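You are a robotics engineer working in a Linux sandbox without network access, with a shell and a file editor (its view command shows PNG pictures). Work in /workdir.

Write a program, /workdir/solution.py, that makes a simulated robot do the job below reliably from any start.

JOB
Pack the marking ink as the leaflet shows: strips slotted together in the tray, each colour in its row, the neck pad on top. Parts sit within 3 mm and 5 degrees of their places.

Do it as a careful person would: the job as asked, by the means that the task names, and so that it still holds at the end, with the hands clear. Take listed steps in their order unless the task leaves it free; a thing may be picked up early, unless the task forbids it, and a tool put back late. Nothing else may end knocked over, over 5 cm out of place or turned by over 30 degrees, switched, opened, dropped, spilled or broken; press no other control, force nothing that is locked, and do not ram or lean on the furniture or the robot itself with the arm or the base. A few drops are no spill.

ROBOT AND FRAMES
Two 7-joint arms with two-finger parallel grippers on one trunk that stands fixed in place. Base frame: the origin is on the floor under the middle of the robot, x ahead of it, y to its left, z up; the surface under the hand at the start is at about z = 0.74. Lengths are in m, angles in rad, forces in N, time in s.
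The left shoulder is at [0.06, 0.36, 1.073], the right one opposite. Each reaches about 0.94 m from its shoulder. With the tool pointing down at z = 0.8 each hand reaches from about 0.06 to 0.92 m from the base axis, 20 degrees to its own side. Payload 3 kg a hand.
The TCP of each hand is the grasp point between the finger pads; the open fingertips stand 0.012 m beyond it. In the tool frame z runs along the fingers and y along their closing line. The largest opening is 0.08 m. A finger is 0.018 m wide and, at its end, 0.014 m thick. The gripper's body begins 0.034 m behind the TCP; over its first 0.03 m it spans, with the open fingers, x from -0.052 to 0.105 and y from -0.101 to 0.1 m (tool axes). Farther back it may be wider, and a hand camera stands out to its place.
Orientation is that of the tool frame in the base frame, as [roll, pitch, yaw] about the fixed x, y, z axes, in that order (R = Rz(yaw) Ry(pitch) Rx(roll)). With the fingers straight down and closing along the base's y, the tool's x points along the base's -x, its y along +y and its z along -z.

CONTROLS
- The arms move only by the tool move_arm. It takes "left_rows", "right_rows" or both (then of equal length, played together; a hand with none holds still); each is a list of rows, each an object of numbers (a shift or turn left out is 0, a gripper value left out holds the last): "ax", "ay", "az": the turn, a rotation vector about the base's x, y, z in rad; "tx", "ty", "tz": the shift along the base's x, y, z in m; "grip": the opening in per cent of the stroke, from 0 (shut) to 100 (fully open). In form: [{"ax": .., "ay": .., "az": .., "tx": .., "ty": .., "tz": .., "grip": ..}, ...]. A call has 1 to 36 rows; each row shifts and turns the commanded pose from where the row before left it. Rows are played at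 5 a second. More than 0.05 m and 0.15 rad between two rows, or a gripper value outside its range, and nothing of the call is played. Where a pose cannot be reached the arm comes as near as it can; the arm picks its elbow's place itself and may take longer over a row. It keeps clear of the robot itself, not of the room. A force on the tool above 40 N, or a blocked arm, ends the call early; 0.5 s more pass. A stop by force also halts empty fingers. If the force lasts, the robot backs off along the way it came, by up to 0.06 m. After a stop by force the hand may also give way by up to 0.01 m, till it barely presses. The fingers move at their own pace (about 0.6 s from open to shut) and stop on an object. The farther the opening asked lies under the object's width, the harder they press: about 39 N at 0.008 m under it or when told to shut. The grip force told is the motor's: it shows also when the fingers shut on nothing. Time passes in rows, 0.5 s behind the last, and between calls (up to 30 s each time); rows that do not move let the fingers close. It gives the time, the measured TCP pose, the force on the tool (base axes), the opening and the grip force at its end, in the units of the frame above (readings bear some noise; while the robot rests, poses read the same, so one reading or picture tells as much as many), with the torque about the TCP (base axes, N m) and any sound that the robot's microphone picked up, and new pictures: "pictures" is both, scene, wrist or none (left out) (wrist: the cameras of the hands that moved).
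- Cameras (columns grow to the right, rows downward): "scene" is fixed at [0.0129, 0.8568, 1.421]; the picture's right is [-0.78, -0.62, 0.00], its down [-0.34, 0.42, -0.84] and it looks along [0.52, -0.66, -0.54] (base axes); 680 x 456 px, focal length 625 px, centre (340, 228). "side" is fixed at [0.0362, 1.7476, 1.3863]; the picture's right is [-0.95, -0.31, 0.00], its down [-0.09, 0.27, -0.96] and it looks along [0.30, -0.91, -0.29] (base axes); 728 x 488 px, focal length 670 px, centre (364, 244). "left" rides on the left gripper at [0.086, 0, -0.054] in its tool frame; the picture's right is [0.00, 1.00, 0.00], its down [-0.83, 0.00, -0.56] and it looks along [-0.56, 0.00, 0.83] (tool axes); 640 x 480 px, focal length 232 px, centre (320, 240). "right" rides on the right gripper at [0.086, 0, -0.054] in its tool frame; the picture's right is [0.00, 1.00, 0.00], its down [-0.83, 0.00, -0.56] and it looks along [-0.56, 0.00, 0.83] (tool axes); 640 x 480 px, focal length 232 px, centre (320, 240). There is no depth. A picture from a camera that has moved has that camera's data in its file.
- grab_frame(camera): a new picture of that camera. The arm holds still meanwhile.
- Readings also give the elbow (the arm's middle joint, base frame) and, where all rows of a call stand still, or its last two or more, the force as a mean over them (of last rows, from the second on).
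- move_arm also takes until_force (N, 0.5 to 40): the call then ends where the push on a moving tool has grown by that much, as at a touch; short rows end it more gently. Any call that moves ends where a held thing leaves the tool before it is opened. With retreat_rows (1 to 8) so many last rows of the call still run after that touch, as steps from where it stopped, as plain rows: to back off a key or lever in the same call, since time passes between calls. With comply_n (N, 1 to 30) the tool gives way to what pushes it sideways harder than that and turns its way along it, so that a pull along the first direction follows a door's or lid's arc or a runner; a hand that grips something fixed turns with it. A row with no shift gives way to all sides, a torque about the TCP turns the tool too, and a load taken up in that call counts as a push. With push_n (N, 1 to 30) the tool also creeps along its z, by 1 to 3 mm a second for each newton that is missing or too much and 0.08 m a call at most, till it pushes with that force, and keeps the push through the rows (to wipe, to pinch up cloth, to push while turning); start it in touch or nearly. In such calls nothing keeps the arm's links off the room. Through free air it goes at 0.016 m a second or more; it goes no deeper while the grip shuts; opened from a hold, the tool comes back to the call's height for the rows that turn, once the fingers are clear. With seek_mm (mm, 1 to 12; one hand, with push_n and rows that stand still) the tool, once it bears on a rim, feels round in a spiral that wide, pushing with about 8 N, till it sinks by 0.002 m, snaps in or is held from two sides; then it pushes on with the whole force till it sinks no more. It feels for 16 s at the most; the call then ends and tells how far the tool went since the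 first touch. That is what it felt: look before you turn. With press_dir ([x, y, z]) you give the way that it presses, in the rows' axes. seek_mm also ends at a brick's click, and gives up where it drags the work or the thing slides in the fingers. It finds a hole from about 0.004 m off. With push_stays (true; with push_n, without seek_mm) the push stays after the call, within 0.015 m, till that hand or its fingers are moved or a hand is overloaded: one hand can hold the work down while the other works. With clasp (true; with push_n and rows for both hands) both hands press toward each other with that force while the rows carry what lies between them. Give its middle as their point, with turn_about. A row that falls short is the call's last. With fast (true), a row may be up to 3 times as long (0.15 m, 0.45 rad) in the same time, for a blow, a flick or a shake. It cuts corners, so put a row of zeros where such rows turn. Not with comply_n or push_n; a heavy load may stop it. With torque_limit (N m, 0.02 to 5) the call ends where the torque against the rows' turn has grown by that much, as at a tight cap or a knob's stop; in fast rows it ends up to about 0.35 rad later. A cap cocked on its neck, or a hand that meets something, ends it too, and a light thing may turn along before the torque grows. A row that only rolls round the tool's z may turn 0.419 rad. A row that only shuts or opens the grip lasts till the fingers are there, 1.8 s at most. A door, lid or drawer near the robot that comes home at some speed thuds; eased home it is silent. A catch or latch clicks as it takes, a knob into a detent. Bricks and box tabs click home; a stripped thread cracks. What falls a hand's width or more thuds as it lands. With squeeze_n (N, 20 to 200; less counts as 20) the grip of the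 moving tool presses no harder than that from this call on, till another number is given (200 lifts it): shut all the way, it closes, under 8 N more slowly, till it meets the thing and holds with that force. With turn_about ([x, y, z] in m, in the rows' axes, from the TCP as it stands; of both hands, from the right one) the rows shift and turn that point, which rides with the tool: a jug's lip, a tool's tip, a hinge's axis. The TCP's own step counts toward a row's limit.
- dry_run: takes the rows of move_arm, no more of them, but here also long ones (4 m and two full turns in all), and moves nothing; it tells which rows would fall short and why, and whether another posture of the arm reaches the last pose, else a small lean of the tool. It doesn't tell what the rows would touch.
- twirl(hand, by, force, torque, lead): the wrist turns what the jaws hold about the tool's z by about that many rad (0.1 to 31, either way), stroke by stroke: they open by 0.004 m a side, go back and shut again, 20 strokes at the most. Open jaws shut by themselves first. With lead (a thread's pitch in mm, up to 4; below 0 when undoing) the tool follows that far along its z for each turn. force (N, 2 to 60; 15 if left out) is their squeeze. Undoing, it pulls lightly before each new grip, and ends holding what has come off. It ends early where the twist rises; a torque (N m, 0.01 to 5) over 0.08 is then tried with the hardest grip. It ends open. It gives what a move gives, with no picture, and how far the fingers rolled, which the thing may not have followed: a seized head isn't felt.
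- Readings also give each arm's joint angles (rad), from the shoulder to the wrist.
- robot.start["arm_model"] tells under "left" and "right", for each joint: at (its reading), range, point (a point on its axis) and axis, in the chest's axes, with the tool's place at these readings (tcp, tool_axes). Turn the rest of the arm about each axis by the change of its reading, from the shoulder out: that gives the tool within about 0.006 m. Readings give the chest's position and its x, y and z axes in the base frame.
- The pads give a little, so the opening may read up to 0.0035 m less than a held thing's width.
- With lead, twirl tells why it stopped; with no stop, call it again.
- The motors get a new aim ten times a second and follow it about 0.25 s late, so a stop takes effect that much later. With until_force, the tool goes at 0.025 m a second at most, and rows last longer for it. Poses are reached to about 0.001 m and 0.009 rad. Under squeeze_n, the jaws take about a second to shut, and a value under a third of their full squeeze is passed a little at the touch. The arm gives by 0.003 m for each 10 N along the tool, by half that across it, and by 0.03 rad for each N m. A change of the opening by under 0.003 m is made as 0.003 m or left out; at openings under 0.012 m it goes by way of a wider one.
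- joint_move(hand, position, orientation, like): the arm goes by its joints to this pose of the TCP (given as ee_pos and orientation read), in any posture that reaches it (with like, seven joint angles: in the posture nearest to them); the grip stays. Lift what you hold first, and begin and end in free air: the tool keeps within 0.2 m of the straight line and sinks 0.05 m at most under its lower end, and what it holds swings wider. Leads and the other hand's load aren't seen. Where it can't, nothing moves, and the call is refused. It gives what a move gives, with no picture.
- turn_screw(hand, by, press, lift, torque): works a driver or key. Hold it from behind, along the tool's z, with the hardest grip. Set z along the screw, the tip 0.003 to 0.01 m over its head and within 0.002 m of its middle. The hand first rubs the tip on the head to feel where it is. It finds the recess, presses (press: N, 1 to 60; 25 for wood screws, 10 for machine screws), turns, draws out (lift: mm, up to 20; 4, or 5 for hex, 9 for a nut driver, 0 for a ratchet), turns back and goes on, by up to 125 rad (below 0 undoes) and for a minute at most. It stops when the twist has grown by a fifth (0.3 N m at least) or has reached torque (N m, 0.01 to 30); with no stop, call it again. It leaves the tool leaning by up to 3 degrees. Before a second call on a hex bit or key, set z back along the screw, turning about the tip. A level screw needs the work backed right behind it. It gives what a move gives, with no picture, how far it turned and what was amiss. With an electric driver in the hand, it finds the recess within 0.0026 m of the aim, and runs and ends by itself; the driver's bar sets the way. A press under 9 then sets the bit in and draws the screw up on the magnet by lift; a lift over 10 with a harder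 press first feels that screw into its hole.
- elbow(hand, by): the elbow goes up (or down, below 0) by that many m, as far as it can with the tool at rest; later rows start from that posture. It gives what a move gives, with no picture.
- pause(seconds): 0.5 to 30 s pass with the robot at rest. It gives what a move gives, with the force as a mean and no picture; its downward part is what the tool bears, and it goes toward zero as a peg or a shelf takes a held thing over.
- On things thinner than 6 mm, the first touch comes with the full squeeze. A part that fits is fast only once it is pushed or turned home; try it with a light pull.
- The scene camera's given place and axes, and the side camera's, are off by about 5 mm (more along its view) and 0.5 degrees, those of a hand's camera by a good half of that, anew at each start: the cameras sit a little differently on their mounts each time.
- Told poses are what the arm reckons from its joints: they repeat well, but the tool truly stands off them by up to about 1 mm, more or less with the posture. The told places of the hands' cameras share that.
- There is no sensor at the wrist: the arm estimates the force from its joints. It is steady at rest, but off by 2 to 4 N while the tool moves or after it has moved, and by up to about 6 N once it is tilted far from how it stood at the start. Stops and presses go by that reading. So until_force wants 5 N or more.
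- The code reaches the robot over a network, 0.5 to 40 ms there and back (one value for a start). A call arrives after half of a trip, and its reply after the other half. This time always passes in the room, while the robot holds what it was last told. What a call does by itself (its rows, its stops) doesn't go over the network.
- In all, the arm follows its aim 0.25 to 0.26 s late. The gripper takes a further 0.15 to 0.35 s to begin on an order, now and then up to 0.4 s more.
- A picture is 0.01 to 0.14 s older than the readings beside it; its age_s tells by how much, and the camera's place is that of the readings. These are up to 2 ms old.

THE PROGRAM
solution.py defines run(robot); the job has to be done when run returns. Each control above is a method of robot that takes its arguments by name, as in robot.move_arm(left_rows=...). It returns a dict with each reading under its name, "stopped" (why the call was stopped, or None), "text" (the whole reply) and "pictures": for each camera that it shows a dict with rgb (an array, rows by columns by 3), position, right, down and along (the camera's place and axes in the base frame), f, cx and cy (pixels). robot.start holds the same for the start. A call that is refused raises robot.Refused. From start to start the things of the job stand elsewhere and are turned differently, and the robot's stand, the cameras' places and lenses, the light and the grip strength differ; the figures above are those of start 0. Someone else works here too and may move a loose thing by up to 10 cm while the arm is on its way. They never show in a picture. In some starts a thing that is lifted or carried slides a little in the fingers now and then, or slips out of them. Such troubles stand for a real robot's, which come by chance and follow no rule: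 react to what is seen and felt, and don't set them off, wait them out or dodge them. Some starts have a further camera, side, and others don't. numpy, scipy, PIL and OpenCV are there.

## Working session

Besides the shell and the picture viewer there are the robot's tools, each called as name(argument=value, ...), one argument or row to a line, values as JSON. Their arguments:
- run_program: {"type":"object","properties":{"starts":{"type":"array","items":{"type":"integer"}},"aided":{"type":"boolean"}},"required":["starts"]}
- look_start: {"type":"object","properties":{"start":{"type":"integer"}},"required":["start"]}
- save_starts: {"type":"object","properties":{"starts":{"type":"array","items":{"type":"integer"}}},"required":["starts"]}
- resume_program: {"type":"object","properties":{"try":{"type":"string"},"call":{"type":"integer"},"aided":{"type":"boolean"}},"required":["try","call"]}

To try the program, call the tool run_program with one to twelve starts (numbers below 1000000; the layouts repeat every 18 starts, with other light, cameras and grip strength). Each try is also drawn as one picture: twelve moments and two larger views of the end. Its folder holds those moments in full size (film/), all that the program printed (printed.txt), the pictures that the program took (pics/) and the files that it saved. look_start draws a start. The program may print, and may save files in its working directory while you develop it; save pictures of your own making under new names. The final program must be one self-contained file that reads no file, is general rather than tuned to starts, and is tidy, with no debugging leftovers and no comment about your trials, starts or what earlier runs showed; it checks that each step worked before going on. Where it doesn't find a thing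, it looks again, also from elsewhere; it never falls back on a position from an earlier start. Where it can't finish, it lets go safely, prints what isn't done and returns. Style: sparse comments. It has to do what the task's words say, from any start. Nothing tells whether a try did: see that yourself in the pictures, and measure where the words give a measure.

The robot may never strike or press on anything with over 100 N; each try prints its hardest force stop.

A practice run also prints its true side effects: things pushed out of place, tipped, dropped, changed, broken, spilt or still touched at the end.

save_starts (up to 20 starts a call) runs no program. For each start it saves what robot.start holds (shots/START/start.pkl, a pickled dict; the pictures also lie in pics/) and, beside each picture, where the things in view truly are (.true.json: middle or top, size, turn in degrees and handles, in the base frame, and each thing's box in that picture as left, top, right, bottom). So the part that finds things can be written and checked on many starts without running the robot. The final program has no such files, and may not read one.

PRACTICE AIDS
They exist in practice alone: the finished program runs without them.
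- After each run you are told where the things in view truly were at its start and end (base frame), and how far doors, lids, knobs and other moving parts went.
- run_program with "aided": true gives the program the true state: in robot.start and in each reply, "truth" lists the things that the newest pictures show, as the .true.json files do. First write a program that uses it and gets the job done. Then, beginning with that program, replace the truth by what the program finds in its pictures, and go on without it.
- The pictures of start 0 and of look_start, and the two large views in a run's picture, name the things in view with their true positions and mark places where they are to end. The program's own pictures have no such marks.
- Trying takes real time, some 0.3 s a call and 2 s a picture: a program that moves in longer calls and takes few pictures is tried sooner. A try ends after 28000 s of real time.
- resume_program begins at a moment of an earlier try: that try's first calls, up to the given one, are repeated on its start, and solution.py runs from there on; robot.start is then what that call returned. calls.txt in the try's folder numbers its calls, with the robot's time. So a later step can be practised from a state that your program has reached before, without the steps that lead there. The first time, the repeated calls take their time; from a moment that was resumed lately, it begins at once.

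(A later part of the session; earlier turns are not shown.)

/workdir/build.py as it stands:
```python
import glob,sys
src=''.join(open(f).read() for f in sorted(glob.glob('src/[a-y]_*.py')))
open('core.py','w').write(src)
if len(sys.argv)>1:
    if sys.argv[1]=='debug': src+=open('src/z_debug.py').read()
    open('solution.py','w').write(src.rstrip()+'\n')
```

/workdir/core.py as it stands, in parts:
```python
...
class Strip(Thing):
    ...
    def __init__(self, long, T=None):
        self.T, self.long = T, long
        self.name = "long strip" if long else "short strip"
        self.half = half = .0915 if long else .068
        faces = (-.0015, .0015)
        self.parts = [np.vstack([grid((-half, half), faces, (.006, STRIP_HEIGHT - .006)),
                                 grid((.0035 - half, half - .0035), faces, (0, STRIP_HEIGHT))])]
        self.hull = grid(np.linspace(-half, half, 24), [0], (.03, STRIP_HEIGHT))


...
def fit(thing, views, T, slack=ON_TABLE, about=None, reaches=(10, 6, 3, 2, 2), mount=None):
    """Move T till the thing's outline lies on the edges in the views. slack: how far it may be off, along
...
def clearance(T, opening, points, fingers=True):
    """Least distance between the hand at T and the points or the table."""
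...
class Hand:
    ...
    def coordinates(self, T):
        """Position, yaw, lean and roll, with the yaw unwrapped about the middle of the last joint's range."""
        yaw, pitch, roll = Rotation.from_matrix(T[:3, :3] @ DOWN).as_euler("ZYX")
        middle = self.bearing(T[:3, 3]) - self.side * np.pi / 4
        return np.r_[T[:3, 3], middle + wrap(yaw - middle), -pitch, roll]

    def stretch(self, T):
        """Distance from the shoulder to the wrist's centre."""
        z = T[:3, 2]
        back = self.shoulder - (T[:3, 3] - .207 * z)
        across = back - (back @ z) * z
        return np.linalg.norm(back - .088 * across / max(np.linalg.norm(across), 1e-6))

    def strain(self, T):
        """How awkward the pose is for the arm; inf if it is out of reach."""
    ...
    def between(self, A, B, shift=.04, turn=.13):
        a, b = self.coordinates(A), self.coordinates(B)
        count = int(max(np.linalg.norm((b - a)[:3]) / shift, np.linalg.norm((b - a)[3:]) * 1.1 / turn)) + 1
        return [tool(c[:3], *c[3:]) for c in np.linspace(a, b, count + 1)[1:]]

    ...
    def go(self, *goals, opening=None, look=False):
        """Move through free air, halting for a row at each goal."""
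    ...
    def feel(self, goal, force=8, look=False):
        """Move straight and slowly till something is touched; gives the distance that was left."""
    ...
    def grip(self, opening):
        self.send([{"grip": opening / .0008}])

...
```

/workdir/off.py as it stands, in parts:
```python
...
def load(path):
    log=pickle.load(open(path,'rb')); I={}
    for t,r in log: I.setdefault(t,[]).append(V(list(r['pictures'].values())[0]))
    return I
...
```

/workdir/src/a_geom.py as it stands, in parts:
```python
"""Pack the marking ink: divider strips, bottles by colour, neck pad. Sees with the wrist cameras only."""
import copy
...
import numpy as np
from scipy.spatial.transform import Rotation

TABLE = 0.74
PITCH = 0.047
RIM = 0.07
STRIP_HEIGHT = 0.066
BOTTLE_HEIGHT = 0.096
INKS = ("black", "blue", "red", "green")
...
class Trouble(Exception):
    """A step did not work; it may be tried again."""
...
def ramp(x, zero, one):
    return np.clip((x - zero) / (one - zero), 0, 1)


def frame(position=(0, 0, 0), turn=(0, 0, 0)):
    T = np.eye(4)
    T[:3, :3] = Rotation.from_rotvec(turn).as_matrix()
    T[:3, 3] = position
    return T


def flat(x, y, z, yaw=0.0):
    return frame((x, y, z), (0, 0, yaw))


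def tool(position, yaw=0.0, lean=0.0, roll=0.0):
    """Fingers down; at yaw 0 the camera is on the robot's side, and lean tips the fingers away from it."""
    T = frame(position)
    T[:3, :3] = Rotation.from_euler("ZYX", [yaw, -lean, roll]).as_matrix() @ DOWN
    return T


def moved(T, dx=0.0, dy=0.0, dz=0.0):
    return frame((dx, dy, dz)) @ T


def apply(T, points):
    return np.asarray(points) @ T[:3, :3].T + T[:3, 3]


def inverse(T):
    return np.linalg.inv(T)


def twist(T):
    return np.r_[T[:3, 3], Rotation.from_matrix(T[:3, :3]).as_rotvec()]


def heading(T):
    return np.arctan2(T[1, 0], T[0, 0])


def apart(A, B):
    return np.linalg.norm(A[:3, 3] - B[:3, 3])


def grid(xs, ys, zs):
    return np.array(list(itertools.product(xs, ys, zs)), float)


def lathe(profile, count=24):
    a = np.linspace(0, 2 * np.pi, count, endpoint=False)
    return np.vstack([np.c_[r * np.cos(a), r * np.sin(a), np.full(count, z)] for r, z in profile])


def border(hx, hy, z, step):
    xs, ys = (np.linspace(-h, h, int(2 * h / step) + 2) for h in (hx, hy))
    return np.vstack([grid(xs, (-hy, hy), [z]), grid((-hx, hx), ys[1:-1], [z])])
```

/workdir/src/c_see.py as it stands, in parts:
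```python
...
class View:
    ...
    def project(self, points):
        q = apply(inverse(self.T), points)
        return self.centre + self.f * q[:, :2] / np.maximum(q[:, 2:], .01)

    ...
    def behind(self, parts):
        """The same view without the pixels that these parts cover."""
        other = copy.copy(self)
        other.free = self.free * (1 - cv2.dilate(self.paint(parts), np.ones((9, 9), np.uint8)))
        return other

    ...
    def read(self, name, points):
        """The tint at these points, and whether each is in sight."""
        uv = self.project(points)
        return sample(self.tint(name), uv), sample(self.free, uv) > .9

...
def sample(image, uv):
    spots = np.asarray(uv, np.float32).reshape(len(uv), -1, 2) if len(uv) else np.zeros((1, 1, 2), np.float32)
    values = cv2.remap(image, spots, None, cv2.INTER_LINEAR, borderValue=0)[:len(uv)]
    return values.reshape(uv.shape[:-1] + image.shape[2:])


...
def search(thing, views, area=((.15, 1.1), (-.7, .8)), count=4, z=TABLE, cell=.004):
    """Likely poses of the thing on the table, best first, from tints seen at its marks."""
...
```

```bash
cd /workdir; cat > src/b_things.py <<'E'
# ---------------------------------------------------------------- the things

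class Thing:
    """A rigid thing. parts: convex point sets that make its outline; marks: (tint, points, weight)
    that a coarse search scores; hull: points that the hands keep clear of; turns: its symmetry;
    grasps: tool poses in its frame, each with a cost; entry: how far it slides in to its place."""
    parts = marks = hull = grasps = ()
    yaws = np.radians(np.arange(0, 180, 3))
    turns = (0, np.pi)
    T = None

    @property
    def xy(self):
        return self.T[:2, 3]

    def judged(self, points):
        return np.ones(len(points), bool)

    def variants(self, T):
        return [T @ flat(0, 0, 0, turn) for turn in self.turns]

    def like(self, T, former):
        """The pose, among those that look like T, that is turned most like the former one."""
        return T if former is None else max(self.variants(T), key=lambda V: np.trace(V[:3, :3].T @ former[:3, :3]))


class Tray(Thing):
    name, tint = "tray", "card"
    parts = [grid((-.0965, .0965), (-.073, .073), (0, RIM))]
    marks = [("tray", border(.090, .067, RIM, .03), 1), ("tray", border(.090, .067, 0, .03), 1),
             ("tray", border(.106, .083, RIM, .03), -.7), ("tray", border(.106, .083, 0, .03), -.3)]
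    hull = np.vstack([border(.0965, .073, z, .008) for z in (.03, .05, RIM)])


class Pad(Thing):
    name, tint = "neck pad", "card"
    width, wide, narrow, entry = .003, .018, .0125, .03
    holes = grid(PITCH * (np.arange(4) - 1.5), PITCH * (np.arange(3) - 1), [.003])
    parts = [grid((-.0965, .0965), (-.0725, .0725), (0, .003))] + [
        grid((s * .0935, s * .0965), (-.0725, .0725), (0, .03)) for s in (-1, 1)]
    marks = [("card", grid(PITCH * (np.arange(5) - 2) * .96, (-.067, -.0235, .0235, .067), [.003]), 1),
             ("card", grid(PITCH * (np.arange(3) - 1), PITCH * (np.arange(3) - 1), [.003]), .5),
             ("card", holes, -1.2), ("card", grid(np.linspace(-.08, .08, 5), (-.082, .082), [.003]), -.3)]
    hull = np.vstack([border(.0965, .0725, .003, .01), grid((-.095, .095), np.linspace(-.072, .072, 19), [.03])])
    # By a flap, where the inner finger will come down between two caps.
    grasps = [(tool((.095, y, .024), yaw, lean), 2 * abs(lean)) for y in (-PITCH / 2, PITCH / 2)
              for yaw in (-np.pi / 2, np.pi / 2) for lean in (0, -.15, .15, -.3)]


class Strip(Thing):
    tint = "card"
    width, wide, narrow, entry = .003, .016, .014, STRIP_HEIGHT

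    def __init__(self, long, T=None):
        self.T, self.long = T, long
        self.name = "long strip" if long else "short strip"
        self.half = half = .0915 if long else .068
        faces = (-.0015, .0015)
        self.parts = [np.vstack([grid((-half, half), faces, (.006, STRIP_HEIGHT - .006)),
                                 grid((.0035 - half, half - .0035), faces, (0, STRIP_HEIGHT))])]
        self.hull = grid(np.linspace(-half, half, 24), [0], (.03, STRIP_HEIGHT))
        self.grasps = [(tool((x, 0, STRIP_HEIGHT - .004), 0, lean), 2 * abs(lean) + 8 * abs(x))
                       for x in ((0, -.0235, .0235, -.06, .06) if long else (0, -PITCH, PITCH))
                       for lean in (0, -.15, .12, -.3, -.4)]


class Rack(Thing):
    name, tint = "strip rack", "brown"
    yaws = np.radians(np.arange(0, 360, 3))
    turns = (0,)
    stand = [grid((-.0685, .0685), (-.1, .1), (0, .012))] + [
        grid((s * .0605, s * .0685), (-.1, .1), (0, .032)) for s in (-1, 1)]
    hull = border(.0685, .1, .032, .008)

    def __init__(self):
        self.strips = {Strip(k > 2): flat(0, .04 * (k - 2), .012) for k in range(5)}

    @property
    def parts(self):
        return self.stand + [apply(at, strip.parts[0]) for strip, at in self.strips.items()]

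    @property
    def marks(self):
        return [("brown", border(.062, .094, .01, .03), 1), ("brown", border(.08, .112, .01, .03), -.7),
                ("rack", border(.064, .094, .03, .03), .5), ("tray", grid((-.04, 0, .04), (-.06, 0, .06), [.03]), -1)] + [
            ("card", apply(at, grid(np.linspace(-1, 1, 5) * (strip.half - .008), [0], [.058])), .14)
            for strip, at in self.strips.items()]


class Bottle(Thing):
    width, wide, narrow, entry = .024, .042, .032, STRIP_HEIGHT
    yaws = [0.0]
    turns = np.radians(np.arange(0, 360, 7.5))
    parts = [lathe([(.019, 0), (.0198, .002), (.0198, .052), (.0185, .058), (.015, .0625), (.0095, .0655)]),
             lathe([(.0095, .065), (.0095, .078)]), lathe([(.012, .077), (.012, BOTTLE_HEIGHT)])]
    hull = lathe([(.02, .03), (.02, .055), (.012, .08), (.012, BOTTLE_HEIGHT)], 12)
    grasps = [(tool((0, 0, .088), 0, lean), 2 * abs(lean)) for lean in (0, -.15, .12, -.3, -.42)]

    def __init__(self, ink, T=None):
        self.T, self.tint, self.name = T, ink, ink + " bottle"
        self.marks = [(ink, lathe([(.007, .095)], 6), 1), (ink, lathe([(.013, .055)], 6), 1),
                      (ink, lathe([(.024, .095)], 10), -.8), (ink, lathe([(.032, .055)], 10), -.7)]

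    def judged(self, points):
        """The pale label hides the outline of the body."""
        return (points[:, 2] < .004) | (points[:, 2] > .048)


def on_sheet(us, vs):
    """Points of the leaflet, which leans back by 30 degrees; u to its reader's right, v up the slant."""
    return np.array([(v * .5, -u, v * .866) for u in us for v in vs])


class Leaflet(Thing):
    """Known by its 'from above' panel, whose middle is at u = 0."""
    name, tint = "leaflet", "print"
    yaws = np.radians(np.arange(-60, 61, 4))
    turns = (0,)
    rows = [on_sheet([u], (.0305, .0525, .0745)) for u in (-.033, -.011, .011, .033)]
    parts = [on_sheet((-.045, .045), (.019, .087))]
    marks = [("ink", np.vstack(rows), 1.5), ("card", on_sheet((-.022, 0, .022), (.0415, .0635)), .7),
             ("print", on_sheet((-.04, -.02, 0, .02, .04), (.024, .082)), .5),
             ("print", on_sheet((-.053, .053), (.0305, .0525, .0745)), -1),
             ("print", on_sheet((-.03, 0, .03), (.011, .095)), -1)]
    hull = on_sheet(np.linspace(-.315, .113, 36), np.linspace(0, .31, 28))


class Place:
    """Where a part belongs, in the tray's frame."""

    def __init__(self, name, at):
        self.name, self.at, self.part = name, at, None


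E
cat > src/e_job.py <<'E'
# ---------------------------------------------------------------- the job

CARRY = TABLE + .114
LOOKOUTS = (
    {"left": (((.50, .40, 1.06), 0, -.3), ((.64, .14, 1.06), 0, -.2)),
     "right": (((.47, -.28, 1.06), 0, -.3), ((.68, -.16, 1.06), 0, -.2))},
    {"left": (((.66, .46, 1.06), -1.2, -.2), ((.42, .12, 1.06), -1.2, -.3)),
     "right": (((.42, -.10, 1.06), 1.2, -.3), ((.70, -.40, 1.06), 1.0, -.1))},
)


def carried(T, grasp):
    """The tool pose over T at which a thing held by this grasp clears all others."""
    return moved(T, dz=max(CARRY - (T @ inverse(grasp))[2, 3], .03))


class Job:
    def __init__(self, robot):
        self.robot = robot
        self.hands = [Hand(robot, name) for name in ("left", "right")]
        self.tray, self.rack, self.pad, self.leaflet = Tray(), Rack(), Pad(), Leaflet()
        self.bottles, self.stages, self.surveys = [], [], 0
        self.active = None

    # ---- what is where

    @property
    def places(self):
        return [place for stage in self.stages for place in stage]

    def loose(self):
        for strip, at in self.rack.strips.items():
            strip.T = None if self.rack.T is None else self.rack.T @ at
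        packed = [place.part for place in self.places]
        return [thing for thing in (*self.rack.strips, *self.bottles, self.pad)
                if thing.T is not None and thing not in packed and all(thing is not h.load for h in self.hands)]

    def obstacles(self, but=None):
        things = [(t, t.T) for t in (self.tray, self.rack, self.leaflet, *self.loose()) if t.T is not None]
        things += [(place.part, self.tray.T @ place.at) for place in self.places if place.part]
        return np.vstack([np.zeros((0, 3))] + [apply(T, thing.hull) for thing, T in things if thing is not but])

    def locate(self, thing, views, within=None):
        """Find the thing where it was, or else by a search, near its old place or everywhere."""
        matches = [] if thing.T is None else [fit(thing, views, thing.T)]
        if not any(m.good and m.share > .6 for m in matches):
            area = {} if within is None else {"area": thing.xy[:, None] + (-within, within)}
            matches += [fit(thing, views, T) for T in search(thing, views, count=3, **area)]
        best = max((m for m in matches if m.good), key=lambda m: m.merit, default=None)
        if best:
            thing.T = thing.like(best.T, thing.T)
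        return best

    def find_bottles(self, views):
        self.bottles = [h.load for h in self.hands if isinstance(h.load, Bottle)]
        for ink in INKS:
            model = Bottle(ink)
            matches = [fit(model, views, T, (.05, .05, 0, 0, 0, 0), reaches=(5, 3, 2))
                       for T in search(model, views, count=8)]
            for match in sorted((m for m in matches if m.good), key=lambda m: -m.merit):
                packed = np.all(abs(apply(inverse(self.tray.T), match.T[:3, 3])[:2]) < (.0965, .073))
                if self.missing(model.name) and not packed and all(apart(match.T, b.T) > .03 for b in self.bottles):
                    self.bottles.append(Bottle(ink, match.T))

    def missing(self, name):
        return 3 - sum(t.name == name for t in self.bottles + [p.part for p in self.places if p.part])

    def take_stock(self, views):
        """Update every pose from the views; tells whether all things were found."""
        things = [self.tray, self.leaflet] + [self.rack] * bool(self.rack.strips)
        things += [self.pad] * (self.pad.T is None or self.pad in self.loose())
        found = [self.locate(thing, views) for thing in things]
        if found[0]:
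            self.find_bottles(views)
        return all(found) and not any(self.missing(ink + " bottle") for ink in INKS)

    def clear_view(self, hand, view):
        return view.behind([apply(view.tool @ inverse(hand.grasp), p) for p in hand.load.parts]) if hand.load else view

    def look_round(self):
        views = []
        self.surveys += 1
        for hand in sorted(self.hands, key=lambda h: h is not self.active):
            for spot in LOOKOUTS[(self.surveys - 1) % 2][hand.name]:
                views.append(self.clear_view(hand, self.travel(hand, tool(*spot), look=True)))
        return views

    def survey(self):
        views = self.look_round()
        return self.take_stock(views) or self.take_stock(views + self.look_round())

    def calibrate(self, hand):
        """Learn the seat of the hand's camera from views of the tray with the wrist turned this way and that."""
        bearing, points, views = hand.bearing(self.tray.xy), self.obstacles(), []
        inward = -np.array([np.cos(bearing), np.sin(bearing), 0])
        for turn, height, lean in ((1.4, .26, 0), (.7, .19, 0), (0, .21, -.25), (-.7, .19, 0), (-1.6, .26, 0)):
            poses = (tool(self.tray.T[:3, 3] + (0, 0, height) + inward * pull, bearing + hand.side * turn, lean)
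                     for pull in np.arange(.02, .5, .01))
            T = next(T for T in poses if hand.stretch(T) < .69 and clearance(T, .08, points) > .03)
            views.append(self.travel(hand, T, look=True))
        hand.mount.T, hand.mount.swell = np.eye(4), 0.0
        match = fit(self.tray, views, self.tray.T, (.05, .05, .001, 0, 0, .5),
                    reaches=(16, 12, 8, 5, 3, 2, 2, 2), mount=hand.mount)
        if match.share < .7 or match.clash > .05:
            hand.mount.T, hand.mount.swell = np.eye(4), 0.0
            raise Trouble("the views of the tray disagree")
        self.tray.T = flat(*match.T[:2, 3], TABLE, heading(match.T))
        return views

    def read_leaflet(self, views):
        """The order of the colours, from left to right in the leaflet's view from above."""
        votes = np.zeros((4, 4))
        for (i, row), (j, ink), view in itertools.product(enumerate(Leaflet.rows), enumerate(INKS), views):
            tint, seen = view.read(ink, apply(self.leaflet.T, row))
            votes[i, j] += tint[seen].sum()
        order = max(itertools.permutations(range(4)), key=lambda order: votes[range(4), order].sum())
        if np.sum(votes.argmax(1) == order) < 3:
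            raise Trouble("the leaflet can't be read")
        return [INKS[j] for j in order]

    def prepare(self):
        views = self.look_round()
        if not (self.locate_roughly(self.tray, views) and self.locate_roughly(self.leaflet, views)):
            raise Trouble("the tray or the leaflet is not in sight")
        for hand in self.hands[::-1]:
            views += self.calibrate(hand)
        if not self.take_stock(views) and not self.survey():
            raise Trouble("not all parts are in sight")
        order = self.read_leaflet(views)
        self.tray.T = self.tray.like(self.tray.T, self.leaflet.T @ flat(0, 0, 0, -np.pi / 2))
        self.stages = [[Place("long strip", flat(0, y, .004)) for y in (-PITCH / 2, PITCH / 2)],
                       [Place("short strip", flat(x, 0, .004, np.pi / 2)) for x in (-PITCH, 0, PITCH)]]
        self.stages += [[Place(ink + " bottle", flat(PITCH * (k - 1.5), y, .004)) for y in (-PITCH, 0, PITCH)]
                        for k, ink in enumerate(order)]
        self.stages += [[Place("neck pad", flat(0, 0, RIM))]]

    @staticmethod
    def locate_roughly(thing, views):
        thing.T = next(iter(search(thing, views, count=1)), None)
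        return thing.T is not None

    # ---- planning

    def route(self, hand, start, goal):
        """Goals that lead from start to goal within reach and clear of all things."""
        points = self.obstacles()
        tree = cKDTree(points) if hand.load else None

        def passable(T):
            if hand.load:
                body = apply(T @ inverse(hand.grasp), np.vstack([hand.load.hull, *hand.load.parts]))
                if tree.query(body)[0].min() < .01:
                    return False
            return .17 < hand.stretch(T) < .714 and clearance(T, .04, points) > .006

        middle = (hand.coordinates(start) + hand.coordinates(goal)) / 2
        inward = -np.array([np.cos(hand.bearing(middle)), np.sin(hand.bearing(middle))])
        detours = [[]] + [[tool(middle[:3] + (*inward * pull, rise), *middle[3:])]
                          for pull, rise in ((.07, 0), (.15, .03), (-.1, 0), (.25, .08), (.1, .15))]
        for via in detours:
            goals = via + [goal]
            path = [T for A, B in zip([start] + via, goals) for T in hand.between(A, B, .025, .15)]
            if all(map(passable, path[1:-1])):
                return goals
        raise Trouble("no clear way")

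    def travel(self, hand, goal, lift=None, **options):
        if self.active is not hand:
            for other in self.hands:
                if other is not hand and apart(other.aim, other.rest) > .01:
                    other.go(*self.route(other, other.aim, other.rest))
            self.active = hand
        first = [] if lift is None else [lift]
        return hand.go(*first, *self.route(hand, hand.aim if lift is None else lift, goal), **options)

    @staticmethod
    def best_poses(hand, thing, T, grasp, opening, points):
        """Tool poses that hold the thing at T by this grasp, each with its cost, cheapest first."""
        found = []
        for variant in thing.variants(T):
            pose = variant @ grasp
            cost = max(hand.strain(pose), hand.strain(carried(pose, grasp)))
            if cost < np.inf:
                gap = clearance(pose, opening, points)
                if gap > .0015:
                    found.append((cost + 1.5 * ramp(gap, .012, .0015), pose))
        return sorted(found, key=lambda option: option[0])

    def plans(self, things, targets, hands=None):
        """(hand, thing, grasp, pick pose, target's index, set-down pose) for the cheapest ways."""
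        options = []
        everything = self.obstacles()
        for hand in hands or self.hands:
            for k, (grasp, cost) in enumerate(things[0].grasps):
                if options and cost > sorted(o[0] for o in options)[:4][-1]:
                    continue
                ends = [(*end, i) for i, T in enumerate(targets)
                        for end in self.best_poses(hand, things[0], T, grasp, things[0].narrow, everything)[:2]]
                for thing in things if ends else ():
                    for start in self.best_poses(hand, thing, thing.T, grasp, thing.wide, self.obstacles(thing))[:2]:
                        options += [(cost + start[0] + end[0] + .2 * (hand is not self.active),
                                     hand, thing, grasp, start[1], end[2], end[1]) for end in ends]
        return [option[1:] for option in sorted(options, key=lambda option: option[0])]

    def choose(self, things, targets, hands=None):
        for plan in self.plans(things, targets, hands)[:8]:
            hand, _, grasp, pick, _, put = plan
            try:
                way = self.route(hand, hand.aim, carried(pick, grasp)) + [pick, carried(pick, grasp)]
                way += self.route(hand, way[-1], carried(put, grasp)) + [put]
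            except Trouble:
                continue
            if hand.reaches(way):
                return plan
        return None

    # ---- handling

    def recheck(self, thing, view, within=.13):
        """Refresh the pose of a thing that is about to be taken; gives how far it was off."""
        before = thing.T
        if not self.locate(self.rack if thing in self.rack.strips else thing, [view], within):
            raise Trouble(f"the {thing.name} is not where it was")
        self.loose()
        return apart(before, thing.T) + .05 * np.linalg.norm(twist(inverse(before) @ thing.T)[3:])

    def pick(self, hand, thing, grasp, pose):
        """Close the hand on the thing; False if it has moved, so that the plan no longer holds."""
        link = inverse(thing.T) @ pose
        if self.recheck(thing, self.travel(hand, carried(pose, grasp), opening=thing.wide, look=True)) > .008:
            return False
        pose = thing.T @ link
        hand.go(moved(pose, dz=.03))
        if hand.feel(pose, look=True) > .002:
            raise Trouble(f"something is in the way at the {thing.name}")
        before = thing.T
        if self.recheck(thing, hand.view(), .04) > .005:
            raise Trouble(f"the {thing.name} is not between the fingers")
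        thing.T = before
        hand.grip(0)
        if not thing.width - .0035 < hand.opening < thing.width + .0015 or hand.opening < .001:
            raise Trouble(f"the fingers did not close on the {thing.name}")
        held = inverse(hand.T) @ thing.T @ (inverse(thing.T) @ pose @ inverse(grasp))
        centred = twist(inverse(grasp) @ inverse(held)) * (1, 0, 1, 0, 1, 0)
        hand.load, hand.grasp = thing, grasp @ inverse(frame(-centred[:3], -centred[3:]))
        hand.grasp = inverse(frame(-centred[:3], -centred[3:]) @ inverse(grasp))
        self.rack.strips.pop(thing, None)
        return True

    def check_grasp(self, hand, view):
        """Measure how the load now sits in the fingers."""
        thing = hand.load
        if hand.opening < thing.width - .0035 or hand.opening < .001:
            raise Trouble(f"the {thing.name} has left the hand")
        if isinstance(thing, Strip):
            return
        match = fit(thing, [view], view.tool @ inverse(hand.grasp), (.003, .0003, .003, .005, .05, .005), view.tool)
        self.in_hand = match, twist(inverse(view.tool) @ match.T @ hand.grasp)

    def put(self, hand, place, pose):
        """Carry the load over the tray, let it down into its place and let go."""
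        thing = hand.load
        link = inverse(self.tray.T) @ pose @ inverse(hand.grasp)
        link = thing.like(place.at, link)
        lift = carried(hand.aim, hand.grasp)
        for _ in range(4):
            over = carried(self.tray.T @ link @ hand.grasp, hand.grasp)
            if thing is self.pad:
                over = moved(over, *(self.tray.T @ link)[:3, 0] * -.06)
            view = self.travel(hand, over, lift=lift, look=True)
            self.check_grasp(hand, view)
            before, lift = self.tray.T, None
            if not self.locate(self.tray, [self.clear_view(hand, view)], .13):
                raise Trouble("the tray is not where it was")
            if apart(before, self.tray.T) > .01:
                continue
            pose = self.tray.T @ link @ hand.grasp
            hand.go(*[carried(pose, hand.grasp)] * (thing is self.pad), moved(pose, dz=thing.entry + .008))
            short = hand.feel(moved(pose, dz=-.003)) - .003
            if short < .004:
                hand.grip(thing.narrow)
                hand.load = None
                place.part = thing
                if thing in self.bottles:
                    self.bottles.remove(thing)
                return hand.go(carried(pose, hand.grasp), look=True)
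            lift = carried(hand.aim, hand.grasp)
        raise Trouble(f"the {thing.name} does not go in")

    def seated(self, place, view):
        """Whether the view shows the place's part where it belongs."""
        thing, T = place.part, self.tray.T @ place.at
        if isinstance(thing, Strip):
            xs, light, best = np.linspace(.006 - thing.half, thing.half - .006, 40), view.rgb.mean(2), 0
            for y in np.linspace(-.001, .001, 5):
                lines = [view.project(apply(T, grid(xs, [y + side], [STRIP_HEIGHT]))) for side in (-.0035, 0, .0035)]
                left, top, right = (sample(light, line) for line in lines)
                seen = sample(view.free, lines[1]) > .9
                best = max(best, np.sum((top > 1.08 * np.maximum(left, right)) & seen) / max(seen.sum(), 10))
            return best > .4
        if isinstance(thing, Bottle):
            points = apply(T, lathe([(.006, .08), (.006, .088), (.006, .095)], 8))
            return view.read(thing.tint, points)[0].mean() > .4
        match = fit(thing, [view], T)
        return match.good and apart(match.T, T) < .003

    def step(self, places):
        """Bring one part to one of these places."""
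        things = [thing for thing in self.loose() if thing.name == places[0].name]
        if not things:
            raise Trouble(f"no {places[0].name} is in sight")
        plan = self.choose(things, [self.tray.T @ place.at for place in places])
        if not plan:
            raise Trouble(f"no hand can bring the {places[0].name} to its place")
        hand, thing, grasp, pick, index, put = plan
        if self.pick(hand, thing, grasp, pick):
            view = self.put(hand, places[index], put)
            self.locate(self.tray, [view], .13)
            self.verdict = self.seated(places[index], view)

    def withdraw(self):
        """Open the working hand and lift it clear."""
        hand = self.active
        if hand.load:
            hand.feel(moved(hand.aim, dz=-.002))
            hand.load = None
        hand.grip(max(hand.opening + .01, .016))
        hand.go(moved(hand.aim, dz=max(CARRY + .08 - hand.aim[2, 3], .005)))

    def work(self):
        self.prepare()
        setbacks = 0
        for stage in self.stages:
            while places := [place for place in stage if not place.part]:
                try:
                    self.step(places)
                except Trouble:
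                    setbacks += 1
                    if setbacks > 3:
                        raise
                    self.withdraw()
                    self.survey()


def run(robot):
    job = Job(robot)
    try:
        job.work()
    except Trouble as trouble:
        print("Not done:", trouble)
    for hand in job.hands:
        hand.go(*job.route(hand, hand.aim, hand.rest))
E
sed -i 's/^from scipy.spatial.transform import Rotation/from scipy.spatial import cKDTree\nfrom scipy.spatial.transform import Rotation/' src/a_geom.py
cat > src/z_debug.py <<'E'


# ==== development only ====
import pickle as _pickle, traceback as _tb, time as _time
_TXT = [None]
def _say(*a):
    print(*a, file=_TXT[0], flush=True)
def _p(T):
    return 'None' if T is None else '(%.4f,%.4f,%.4f,%.1f)' % (*T[:3, 3], np.degrees(heading(T)))
class _Rec:
    def __init__(s, robot):
        s.robot, s.start, s.Refused = robot, robot.start, robot.Refused
        s.f = open('log.pkl', 'wb'); s.n = 0; s.clock = 0; s.truth = robot.start.get('truth')
        s.dump('start', {}, robot.start)
    def dump(s, name, kw, r):
        if isinstance(r, dict):
            r = dict(r)
            if r.get('pictures'):
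                r['pictures'] = {k: {**p, 'rgb': cv2.imencode('.png', np.asarray(p['rgb']), [cv2.IMWRITE_PNG_COMPRESSION, 1])[1]} for k, p in r['pictures'].items()}
        _pickle.dump((name, kw, r), s.f); s.f.flush()
    def __getattr__(s, name):
        def call(**kw):
            s.n += 1
            try:
                r = getattr(s.robot, name)(**kw)
            except s.Refused as e:
                s.dump(name, kw, str(e)); _say('   refused', name, str(e)[:200]); raise
            s.dump(name, kw, r); s.clock = r.get('clock', s.clock); s.truth = r.get('truth') or s.truth
            if name == 'dry_run' and 'every row is in reach' not in r['text']: _say('   dry:', r['text'][:200])
            if r.get('stopped') and "row's line" not in r['stopped']: _say('   stop:', s.n, s.clock, r['stopped'][:100])
            for w in ('thud', 'click', 'crack'):
                if w in r.get('text', ''): _say('   sound', s.n, w)
            return r
        return call
def _wrap(cls, name, show):
    f = getattr(cls, name)
    def g(self, *a, **k):
        try:
            r = f(self, *a, **k)
        except Trouble as e:
            if not getattr(e, 'told', 0): _say('!! TROUBLE', _R[0].n, _R[0].clock, name, e); e.told = 1
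            raise
        t = show(self, r, *a, **k)
        if t: _say('%d %.0fs %s %s' % (_R[0].n, _R[0].clock, name, t))
        return r
    setattr(cls, name, g)
_R = [None]
def _m(m): return 'none' if not m else 's%.2f c%.2f h%d' % (m.share, m.clash, m.hits)
def _v(x): return '[' + ' '.join('%.1f' % (1000 * a) for a in x) + ']'
def _held(job, hand):
    tr = [t for t in _R[0].truth or [] if t['name'].split()[0] == hand.load.name.split()[0]]
    T = hand.T @ inverse(hand.grasp); c = apply(T, [0, 0, .048 if 'bottle' in hand.load.name else .033])
    t = min(tr, key=lambda t: np.linalg.norm(t['centre'] - c), default=None)
    return '' if not t or np.linalg.norm(t['centre'] - c) > .05 else ' true %s tilt %s' % (_v((t['centre'] - c) @ hand.T[:3, :3]), t['tilt'])
exec(open('/dev/null').read())
_wrap(Job, 'locate', lambda s, r, thing, views, *a: '%s %s %s' % (thing.name, _p(thing.T), _m(r)))
_wrap(Job, 'calibrate', lambda s, r, hand: '%s %s %.2f' % (hand.name, _v(twist(hand.mount.T)), hand.mount.swell))
_wrap(Job, 'take_stock', lambda s, r, v: '%s %s' % (r, ' '.join('%s%.3f,%.3f' % (b.tint[:3], *b.xy) for b in s.bottles)))
_wrap(Job, 'read_leaflet', lambda s, r, v: str(r))
_wrap(Job, 'choose', lambda s, r, *a, **k: 'None' if not r else '== %s %s lean %.2f x %.3f pick %.3f put %.3f' % (r[0].name, r[1].name, r[0].coordinates(r[3])[4], r[2][0, 3], r[0].stretch(r[3]), r[0].stretch(r[5])))
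_wrap(Job, 'check_grasp', lambda s, r, hand, view: ('%s %s' % (_m(s.in_hand[0]), _v(s.in_hand[1])) if not isinstance(hand.load, Strip) else 'strip') + ' w%.1f' % (hand.opening * 1000) + _held(s, hand))
_wrap(Job, 'seated', lambda s, r, place, view: '%s %s' % (place.name, r))
_wrap(Hand, 'feel', lambda s, r, *a, **k: '%.1f F%s' % (r * 1000, s.reply[s.name + '_contact_force']))
for _n in ('step', 'prepare', 'survey', 'withdraw'): _wrap(Job, _n, lambda *a, **k: None)
_run = run
def run(robot, out='dbg.txt', rec=_Rec):
    _TXT[0] = open(out, 'w'); _R[0] = rec(robot)
    try:
        _run(_R[0])
    except Exception:
        _say(_tb.format_exc()); raise
    _say('END', _R[0].n, _R[0].clock)
E
sed -i "/^exec(open/d" src/z_debug.py
python - <<'E'
s=open('/workdir/src/e_job.py').read()
old=s[s.index("        held = inverse(hand.T) @ thing.T @"):s.index("        self.rack.strips.pop")]
new='''        slip = twist(inverse(hand.T) @ pose) * (1, 0, 1, 0, 1, 0)
        hand.load, hand.grasp = thing, grasp @ inverse(frame(slip[:3], slip[3:]))
'''
open('/workdir/src/e_job.py','w').write(s.replace(old,new))
E
python build.py debug; python -c "import solution"
```

```text
(no output)
```

run_program(
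  starts=[4,0],
  aided=true,
)

```text
start 4: the program ran to its end; ended at 430 s after 232 calls; force stops 0; side effects: none; picture: runs/007_start4/film.png
truly, at the start (base frame, m): bottle tray middle [0.557, -0.044, 0.775], turned -84.0 degrees; long strip middle [0.451, 0.238, 0.785], turned -63.0 degrees; long strip middle [0.487, 0.256, 0.785], turned -63.0 degrees; short strip middle [0.344, 0.184, 0.785], turned -63.0 degrees; short strip middle [0.379, 0.202, 0.785], turned -63.0 degrees; short strip middle [0.415, 0.22, 0.785], turned -63.0 degrees; black marking ink bottle middle [0.688, -0.032, 0.788], turned -136.0 degrees; black marking ink bottle middle [0.516, -0.275, 0.788], turned 121.0 degrees; black marking ink bottle middle [0.62, -0.207, 0.788], turned -74.0 degrees; blue marking ink bottle middle [0.68, -0.117, 0.788], turned -78.0 degrees; blue marking ink bottle middle [0.512, -0.349, 0.788], turned -15.0 degrees; blue marking ink bottle middle [0.549, -0.205, 0.788], turned 22.0 degrees; red marking ink bottle middle [0.629, -0.449, 0.788], turned -136.0 degrees; red marking ink bottle middle [0.44, -0.301, 0.788], turned -5.0 degrees; red marking ink bottle middle [0.447, -0.417, 0.788], turned 86.0 degrees; green marking ink bottle middle [0.691, -0.201, 0.788], turned -10.0 degrees
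truly, at the end (base frame, m): bottle tray middle [0.56, -0.045, 0.775], turned -83.0 degrees; long strip middle [0.537, -0.048, 0.777], turned -83.0 degrees; long strip middle [0.584, -0.042, 0.777], turned -83.0 degrees; short strip middle [0.566, -0.092, 0.777], turned 7.0 degrees; short strip middle [0.56, -0.045, 0.777], turned 7.0 degrees; short strip middle [0.555, 0.002, 0.777], turned 7.0 degrees; black marking ink bottle middle [0.505, 0.019, 0.792], turned -143.0 degrees; black marking ink bottle middle [0.552, 0.025, 0.792], turned 150.0 degrees; black marking ink bottle middle [0.6, 0.03, 0.792], turned -49.0 degrees; blue marking ink bottle middle [0.511, -0.027, 0.792], turned -50.0 degrees; blue marking ink bottle middle [0.559, -0.022, 0.792], turned 35.0 degrees; blue marking ink bottle middle [0.605, -0.016, 0.792], turned 62.0 degrees; red marking ink bottle middle [0.565, -0.067, 0.792], turned -74.0 degrees; red marking ink bottle middle [0.61, -0.063, 0.792], turned 40.0 degrees; red marking ink bottle middle [0.517, -0.074, 0.792], turned 144.0 degrees; green marking ink bottle middle [0.523, -0.12, 0.792], turned 29.0 degrees

start 0: the program ran to its end; ended at 471 s after 230 calls; force stops 0; side effects: none; picture: runs/007_start0/film.png
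truly, at the start (base frame, m): bottle tray middle [0.623, 0.146, 0.775], turned 7.0 degrees; long strip middle [0.591, 0.471, 0.785], turned -93.0 degrees; long strip middle [0.631, 0.469, 0.785], turned -93.0 degrees; short strip middle [0.471, 0.478, 0.785], turned -93.0 degrees; short strip middle [0.511, 0.476, 0.785], turned -93.0 degrees; short strip middle [0.551, 0.474, 0.785], turned -93.0 degrees; black marking ink bottle middle [0.359, -0.191, 0.788], turned 109.0 degrees; black marking ink bottle middle [0.641, -0.145, 0.788], turned 147.0 degrees; black marking ink bottle middle [0.541, -0.025, 0.788], turned 42.0 degrees; blue marking ink bottle middle [0.56, -0.262, 0.788], turned 59.0 degrees; blue marking ink bottle middle [0.434, -0.04, 0.788], turned 154.0 degrees; blue marking ink bottle middle [0.755, -0.304, 0.788], turned 13.0 degrees; red marking ink bottle middle [0.347, -0.057, 0.788], turned -23.0 degrees; red marking ink bottle middle [0.818, -0.097, 0.788], turned 54.0 degrees; red marking ink bottle middle [0.562, -0.11, 0.788], turned -119.0 degrees; green marking ink bottle middle [0.69, -0.242, 0.788], turned -178.0 degrees
truly, at the end (base frame, m): bottle tray middle [0.625, 0.142, 0.775], turned 6.0 degrees; long strip middle [0.623, 0.166, 0.777], turned -174.0 degrees; long strip middle [0.627, 0.119, 0.777], turned -174.0 degrees; short strip middle [0.578, 0.138, 0.777], turned 96.0 degrees; short strip middle [0.625, 0.143, 0.777], turned 96.0 degrees; short strip middle [0.672, 0.147, 0.777], turned 96.0 degrees; black marking ink bottle middle [0.699, 0.103, 0.792], turned 133.0 degrees; black marking ink bottle middle [0.691, 0.196, 0.792], turned 148.0 degrees; black marking ink bottle middle [0.696, 0.15, 0.792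], turned 45.0 degrees; blue marking ink bottle middle [0.644, 0.193, 0.792], turned 100.0 degrees; blue marking ink bottle middle [0.653, 0.098, 0.792], turned 178.0 degrees; blue marking ink bottle middle [0.649, 0.145, 0.792], turned 61.0 degrees; red marking ink bottle middle [0.602, 0.14, 0.792], turned -22.0 degrees; red marking ink bottle middle [0.597, 0.188, 0.792], turned 81.0 degrees; red marking ink bottle middle [0.607, 0.094, 0.792], turned -96.0 degrees; green marking ink bottle middle [0.55, 0.184, 0.792], turned -134.0 degrees
```

```bash
cd /workdir; cut -c1-170 runs/007_start4/dbg.txt | sed -n '1,32p'; echo ...; grep -E "TROUBLE|seated.*False|check_grasp|dry|stop|sound" runs/007_start4/dbg.txt | cut -c1-150; tail -12 runs/007_start4/dbg.txt | cut -c1-150
```

```text
11 27s calibrate right [0.6 2.4 -4.1 -4.0 7.7 2.0] -0.24
17 44s calibrate left [-0.9 3.2 2.3 1.0 -0.5 2.4] -0.16
17 44s locate tray (0.5573,-0.0441,0.7400,96.6) s0.96 c0.00 h3421
17 44s locate leaflet (0.7390,-0.0740,0.7400,-4.1) s0.74 c0.01 h821
17 44s locate strip rack (0.4153,0.2196,0.7400,-63.4) s0.74 c0.02 h2111
17 44s locate neck pad (0.3523,-0.0725,0.7400,101.1) s0.65 c0.00 h1656
17 44s take_stock True bla0.621,-0.208 bla0.689,-0.032 bla0.517,-0.275 blu0.550,-0.206 blu0.681,-0.117 blu0.513,-0.350 red0.441,-0.302 red0.448,-0.419 red0.631,-0.451 gre
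17 44s read_leaflet ['black', 'blue', 'red', 'green']
18 44s choose == left long strip lean -0.00 x 0.000 pick 0.326 put 0.540
19 53s locate strip rack (0.4153,0.2205,0.7400,-63.3) s0.81 c0.03 h501
21 56s feel 0.0 F[3.8, 1.4, -0.9]
21 56s locate strip rack (0.4156,0.2202,0.7400,-63.3) s0.76 c0.04 h525
23 60s check_grasp strip w2.4 true [-0.2 -0.4 0.2] tilt 0
23 60s locate tray (0.5571,-0.0439,0.7400,-83.3) s0.97 c0.00 h310
25 65s feel 0.0 F[2.5, 0.5, 6.6]
27 68s locate tray (0.5574,-0.0445,0.7400,-83.1) s0.98 c0.01 h313
27 68s seated long strip True
28 68s choose == left long strip lean 0.12 x -0.060 pick 0.308 put 0.518
29 71s locate strip rack (0.4158,0.2205,0.7400,-63.1) s0.79 c0.02 h382
31 74s feel 0.0 F[3.8, -1.3, 0.5]
31 74s locate strip rack (0.4163,0.2203,0.7400,-63.1) s0.85 c0.01 h321
33 79s check_grasp strip w2.2 true [1.7 -0.1 4.7] tilt 4
33 79s locate tray (0.5576,-0.0447,0.7400,-83.2) s0.98 c0.00 h231
35 84s feel 3.7 F[2.7, 1.8, -0.9]
37 86s locate tray (0.5583,-0.0462,0.7400,-83.0) s0.97 c0.00 h225
37 86s seated long strip True
38 86s choose == left short strip lean -0.00 x 0.000 pick 0.299 put 0.525
39 88s locate strip rack (0.4155,0.2209,0.7400,-63.0) s0.80 c0.04 h385
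41 92s feel 0.0 F[2.3, 0.9, 0.1]
41 92s locate strip rack (0.4155,0.2203,0.7400,-62.9) s0.63 c0.08 h457
43 97s check_grasp strip w2.2 true [-0.2 0.0 0.2] tilt 0
43 97s locate tray (0.5578,-0.0460,0.7400,-83.0) s0.97 c0.00 h351
...
23 60s check_grasp strip w2.4 true [-0.2 -0.4 0.2] tilt 0
33 79s check_grasp strip w2.2 true [1.7 -0.1 4.7] tilt 4
43 97s check_grasp strip w2.2 true [-0.2 0.0 0.2] tilt 0
   dry: right hand would fall short: row 2, 3, 4, 5, 6, 7, 8, 9 (row 2: the arm would meet the other arm; short by 0.077 m and 0.227 rad; no clear pos
   dry: right hand would fall short: row 2, 3, 4, 5, 6, 7, 8, 9 (row 2: the arm would meet the other arm; short by 0.101 m and 0.279 rad; no clear pos
55 116s check_grasp strip w2.2 true [-1.5 0.2 -0.5] tilt 0
   dry: right hand would fall short: row 2, 3, 4, 5, 6, 7, 8, 9 (row 2: the arm would meet the other arm; short by 0.11 m and 0.314 rad; no clear post
66 136s check_grasp strip w2.4 true [-0.9 0.6 -0.7] tilt 0
76 154s check_grasp s0.66 c0.10 h44 [0.7 -0.0 0.1 0.6 -2.3 0.0] w22.8 true [0.0 0.1 0.3] tilt 0
   dry: right hand would fall short: row 5, 6 (row 5: the arm would meet the other arm; short by 0.095 m and 0.14 rad; no clear posture reaches the la
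   dry: right hand would fall short: row 5, 6 (row 5: the arm would meet the other arm; short by 0.066 m and 0.105 rad; no clear posture reaches the l
   dry: right hand would fall short: row 4, 5 (row 4: the arm would meet the other arm; short by 0.104 m and 0.175 rad; no clear posture reaches the l
   dry: right hand would fall short: row 4, 5 (row 4: the arm would meet the other arm; short by 0.1 m and 0.157 rad; no clear posture reaches the las
   dry: right hand would fall short: row 4, 5 (row 4: the arm would meet the other arm; short by 0.108 m and 0.14 rad; no clear posture reaches the la
   dry: right hand would fall short: row 4, 5 (row 4: the arm would meet the other arm; short by 0.099 m and 0.122 rad; no clear posture reaches the l
   dry: right hand would fall short: row 5, 6 (row 5: the arm would meet the other arm; short by 0.067 m and 0.07 rad; no clear posture reaches the la
   dry: right hand would fall short: row 5, 6 (row 5: the arm would meet the other arm; short by 0.095 m and 0.209 rad; no clear posture reaches the l
!! TROUBLE 88 161.5 step no hand can bring the black bottle to its place
101 193s check_grasp s0.54 c0.13 h33 [0.3 -0.0 -0.9 0.6 -9.3 -0.0] w23.2 true [-1.0 0.8 -0.2] tilt 0
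111 211s check_grasp s0.70 c0.00 h44 [1.2 0.0 -1.2 -0.0 -8.0 0.0] w23.2 true [-0.5 0.7 -0.3] tilt 0
121 229s check_grasp s0.66 c0.11 h41 [0.8 0.1 -0.7 -1.6 -4.5 -0.0] w23.0 true [-0.2 1.2 0.1] tilt 0
131 249s check_grasp s0.89 c0.05 h55 [0.7 -0.0 -0.7 -0.1 -4.9 -0.0] w22.8 true [-0.8 0.5 -0.1] tilt 0
141 267s check_grasp s0.84 c0.05 h52 [1.2 0.1 -0.6 -0.2 -3.2 0.0] w23.2 true [-0.5 0.2 -0.1] tilt 0
151 288s check_grasp s0.83 c0.00 h53 [0.9 0.0 -1.0 -0.0 -0.5 0.0] w23.4 true [0.4 0.3 0.1] tilt 0
161 307s check_grasp s0.77 c0.08 h47 [-0.1 0.0 -1.0 -0.0 -3.8 0.0] w23.2 true [-1.2 0.9 -0.6] tilt 0
171 326s check_grasp s0.84 c0.05 h54 [0.7 0.2 -0.9 -2.1 -5.8 0.0] w22.8 true [-0.8 0.5 0.3] tilt 0
181 345s check_grasp s0.71 c0.06 h45 [-0.3 -0.1 0.2 0.3 9.5 0.0] w23.2 true [-0.5 0.5 -0.2] tilt 0
191 364s check_grasp s0.81 c0.04 h50 [0.6 -0.0 -0.6 -0.5 2.4 0.0] w22.8
   dry: left hand would fall short: row 2, 3, 4, 5, 6 (row 2: the arm would meet the other arm; short by 0.122 m and 0.175 rad; no clear posture reach
   dry: left hand would fall short: row 2, 3, 4, 5, 6 (row 2: the arm would meet the other arm; short by 0.122 m and 0.192 rad; no clear posture reach
   dry: left hand would fall short: row 2, 3, 4, 5, 6, 7 (row 2: the arm would meet the other arm; short by 0.122 m and 0.175 rad; no clear posture re
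   dry: left hand would fall short: row 2, 3, 4, 5, 6, 7 (row 2: the arm would meet the other arm; short by 0.122 m and 0.192 rad; no clear posture re
   dry: left hand would fall short: row 5, 6 (row 5: the arm would meet the other arm; short by 0.303 m and 0.454 rad; no clear posture reaches the la
   dry: left hand would fall short: row 5, 6 (row 5: the arm would meet the other arm; short by 0.303 m and 0.576 rad; no clear posture reaches the la
   dry: left hand would fall short: row 5, 6, 7 (row 5: the arm would meet the other arm; short by 0.138 m and 0.436 rad; no clear posture reaches the
   dry: left hand would fall short: row 5, 6, 7 (row 5: the arm would meet the other arm; short by 0.138 m and 0.384 rad; no clear posture reaches the
!! TROUBLE 203 371.6 step no hand can bring the green bottle to its place
216 402s check_grasp s0.82 c0.05 h54 [1.2 0.2 -0.5 -3.4 -4.4 -0.0] w22.8
226 419s check_grasp s0.80 c0.00 h170 [-0.2 0.2 -1.0 1.2 0.9 -4.3] w2.4
220 409s locate tray (0.5601,-0.0457,0.7400,-82.8) s0.72 c0.00 h203
220 409s seated green bottle True
221 409s choose == left neck pad lean -0.00 x 0.095 pick 0.374 put 0.510
222 412s locate neck pad (0.3510,-0.0720,0.7400,101.2) s0.78 c0.00 h371
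224 415s feel 0.0 F[1.2, 0.0, 1.9]
224 415s locate neck pad (0.3511,-0.0716,0.7400,101.2) s0.77 c0.00 h253
226 419s check_grasp s0.80 c0.00 h170 [-0.2 0.2 -1.0 1.2 0.9 -4.3] w2.4
226 419s locate tray (0.5606,-0.0455,0.7400,-82.9) s0.76 c0.00 h126
228 423s feel 2.9 F[1.9, 2.1, 0.7]
230 425s locate tray (0.5606,-0.0460,0.7400,-82.9) s0.52 c0.00 h182
230 425s seated neck pad True
END 232 430.4
```

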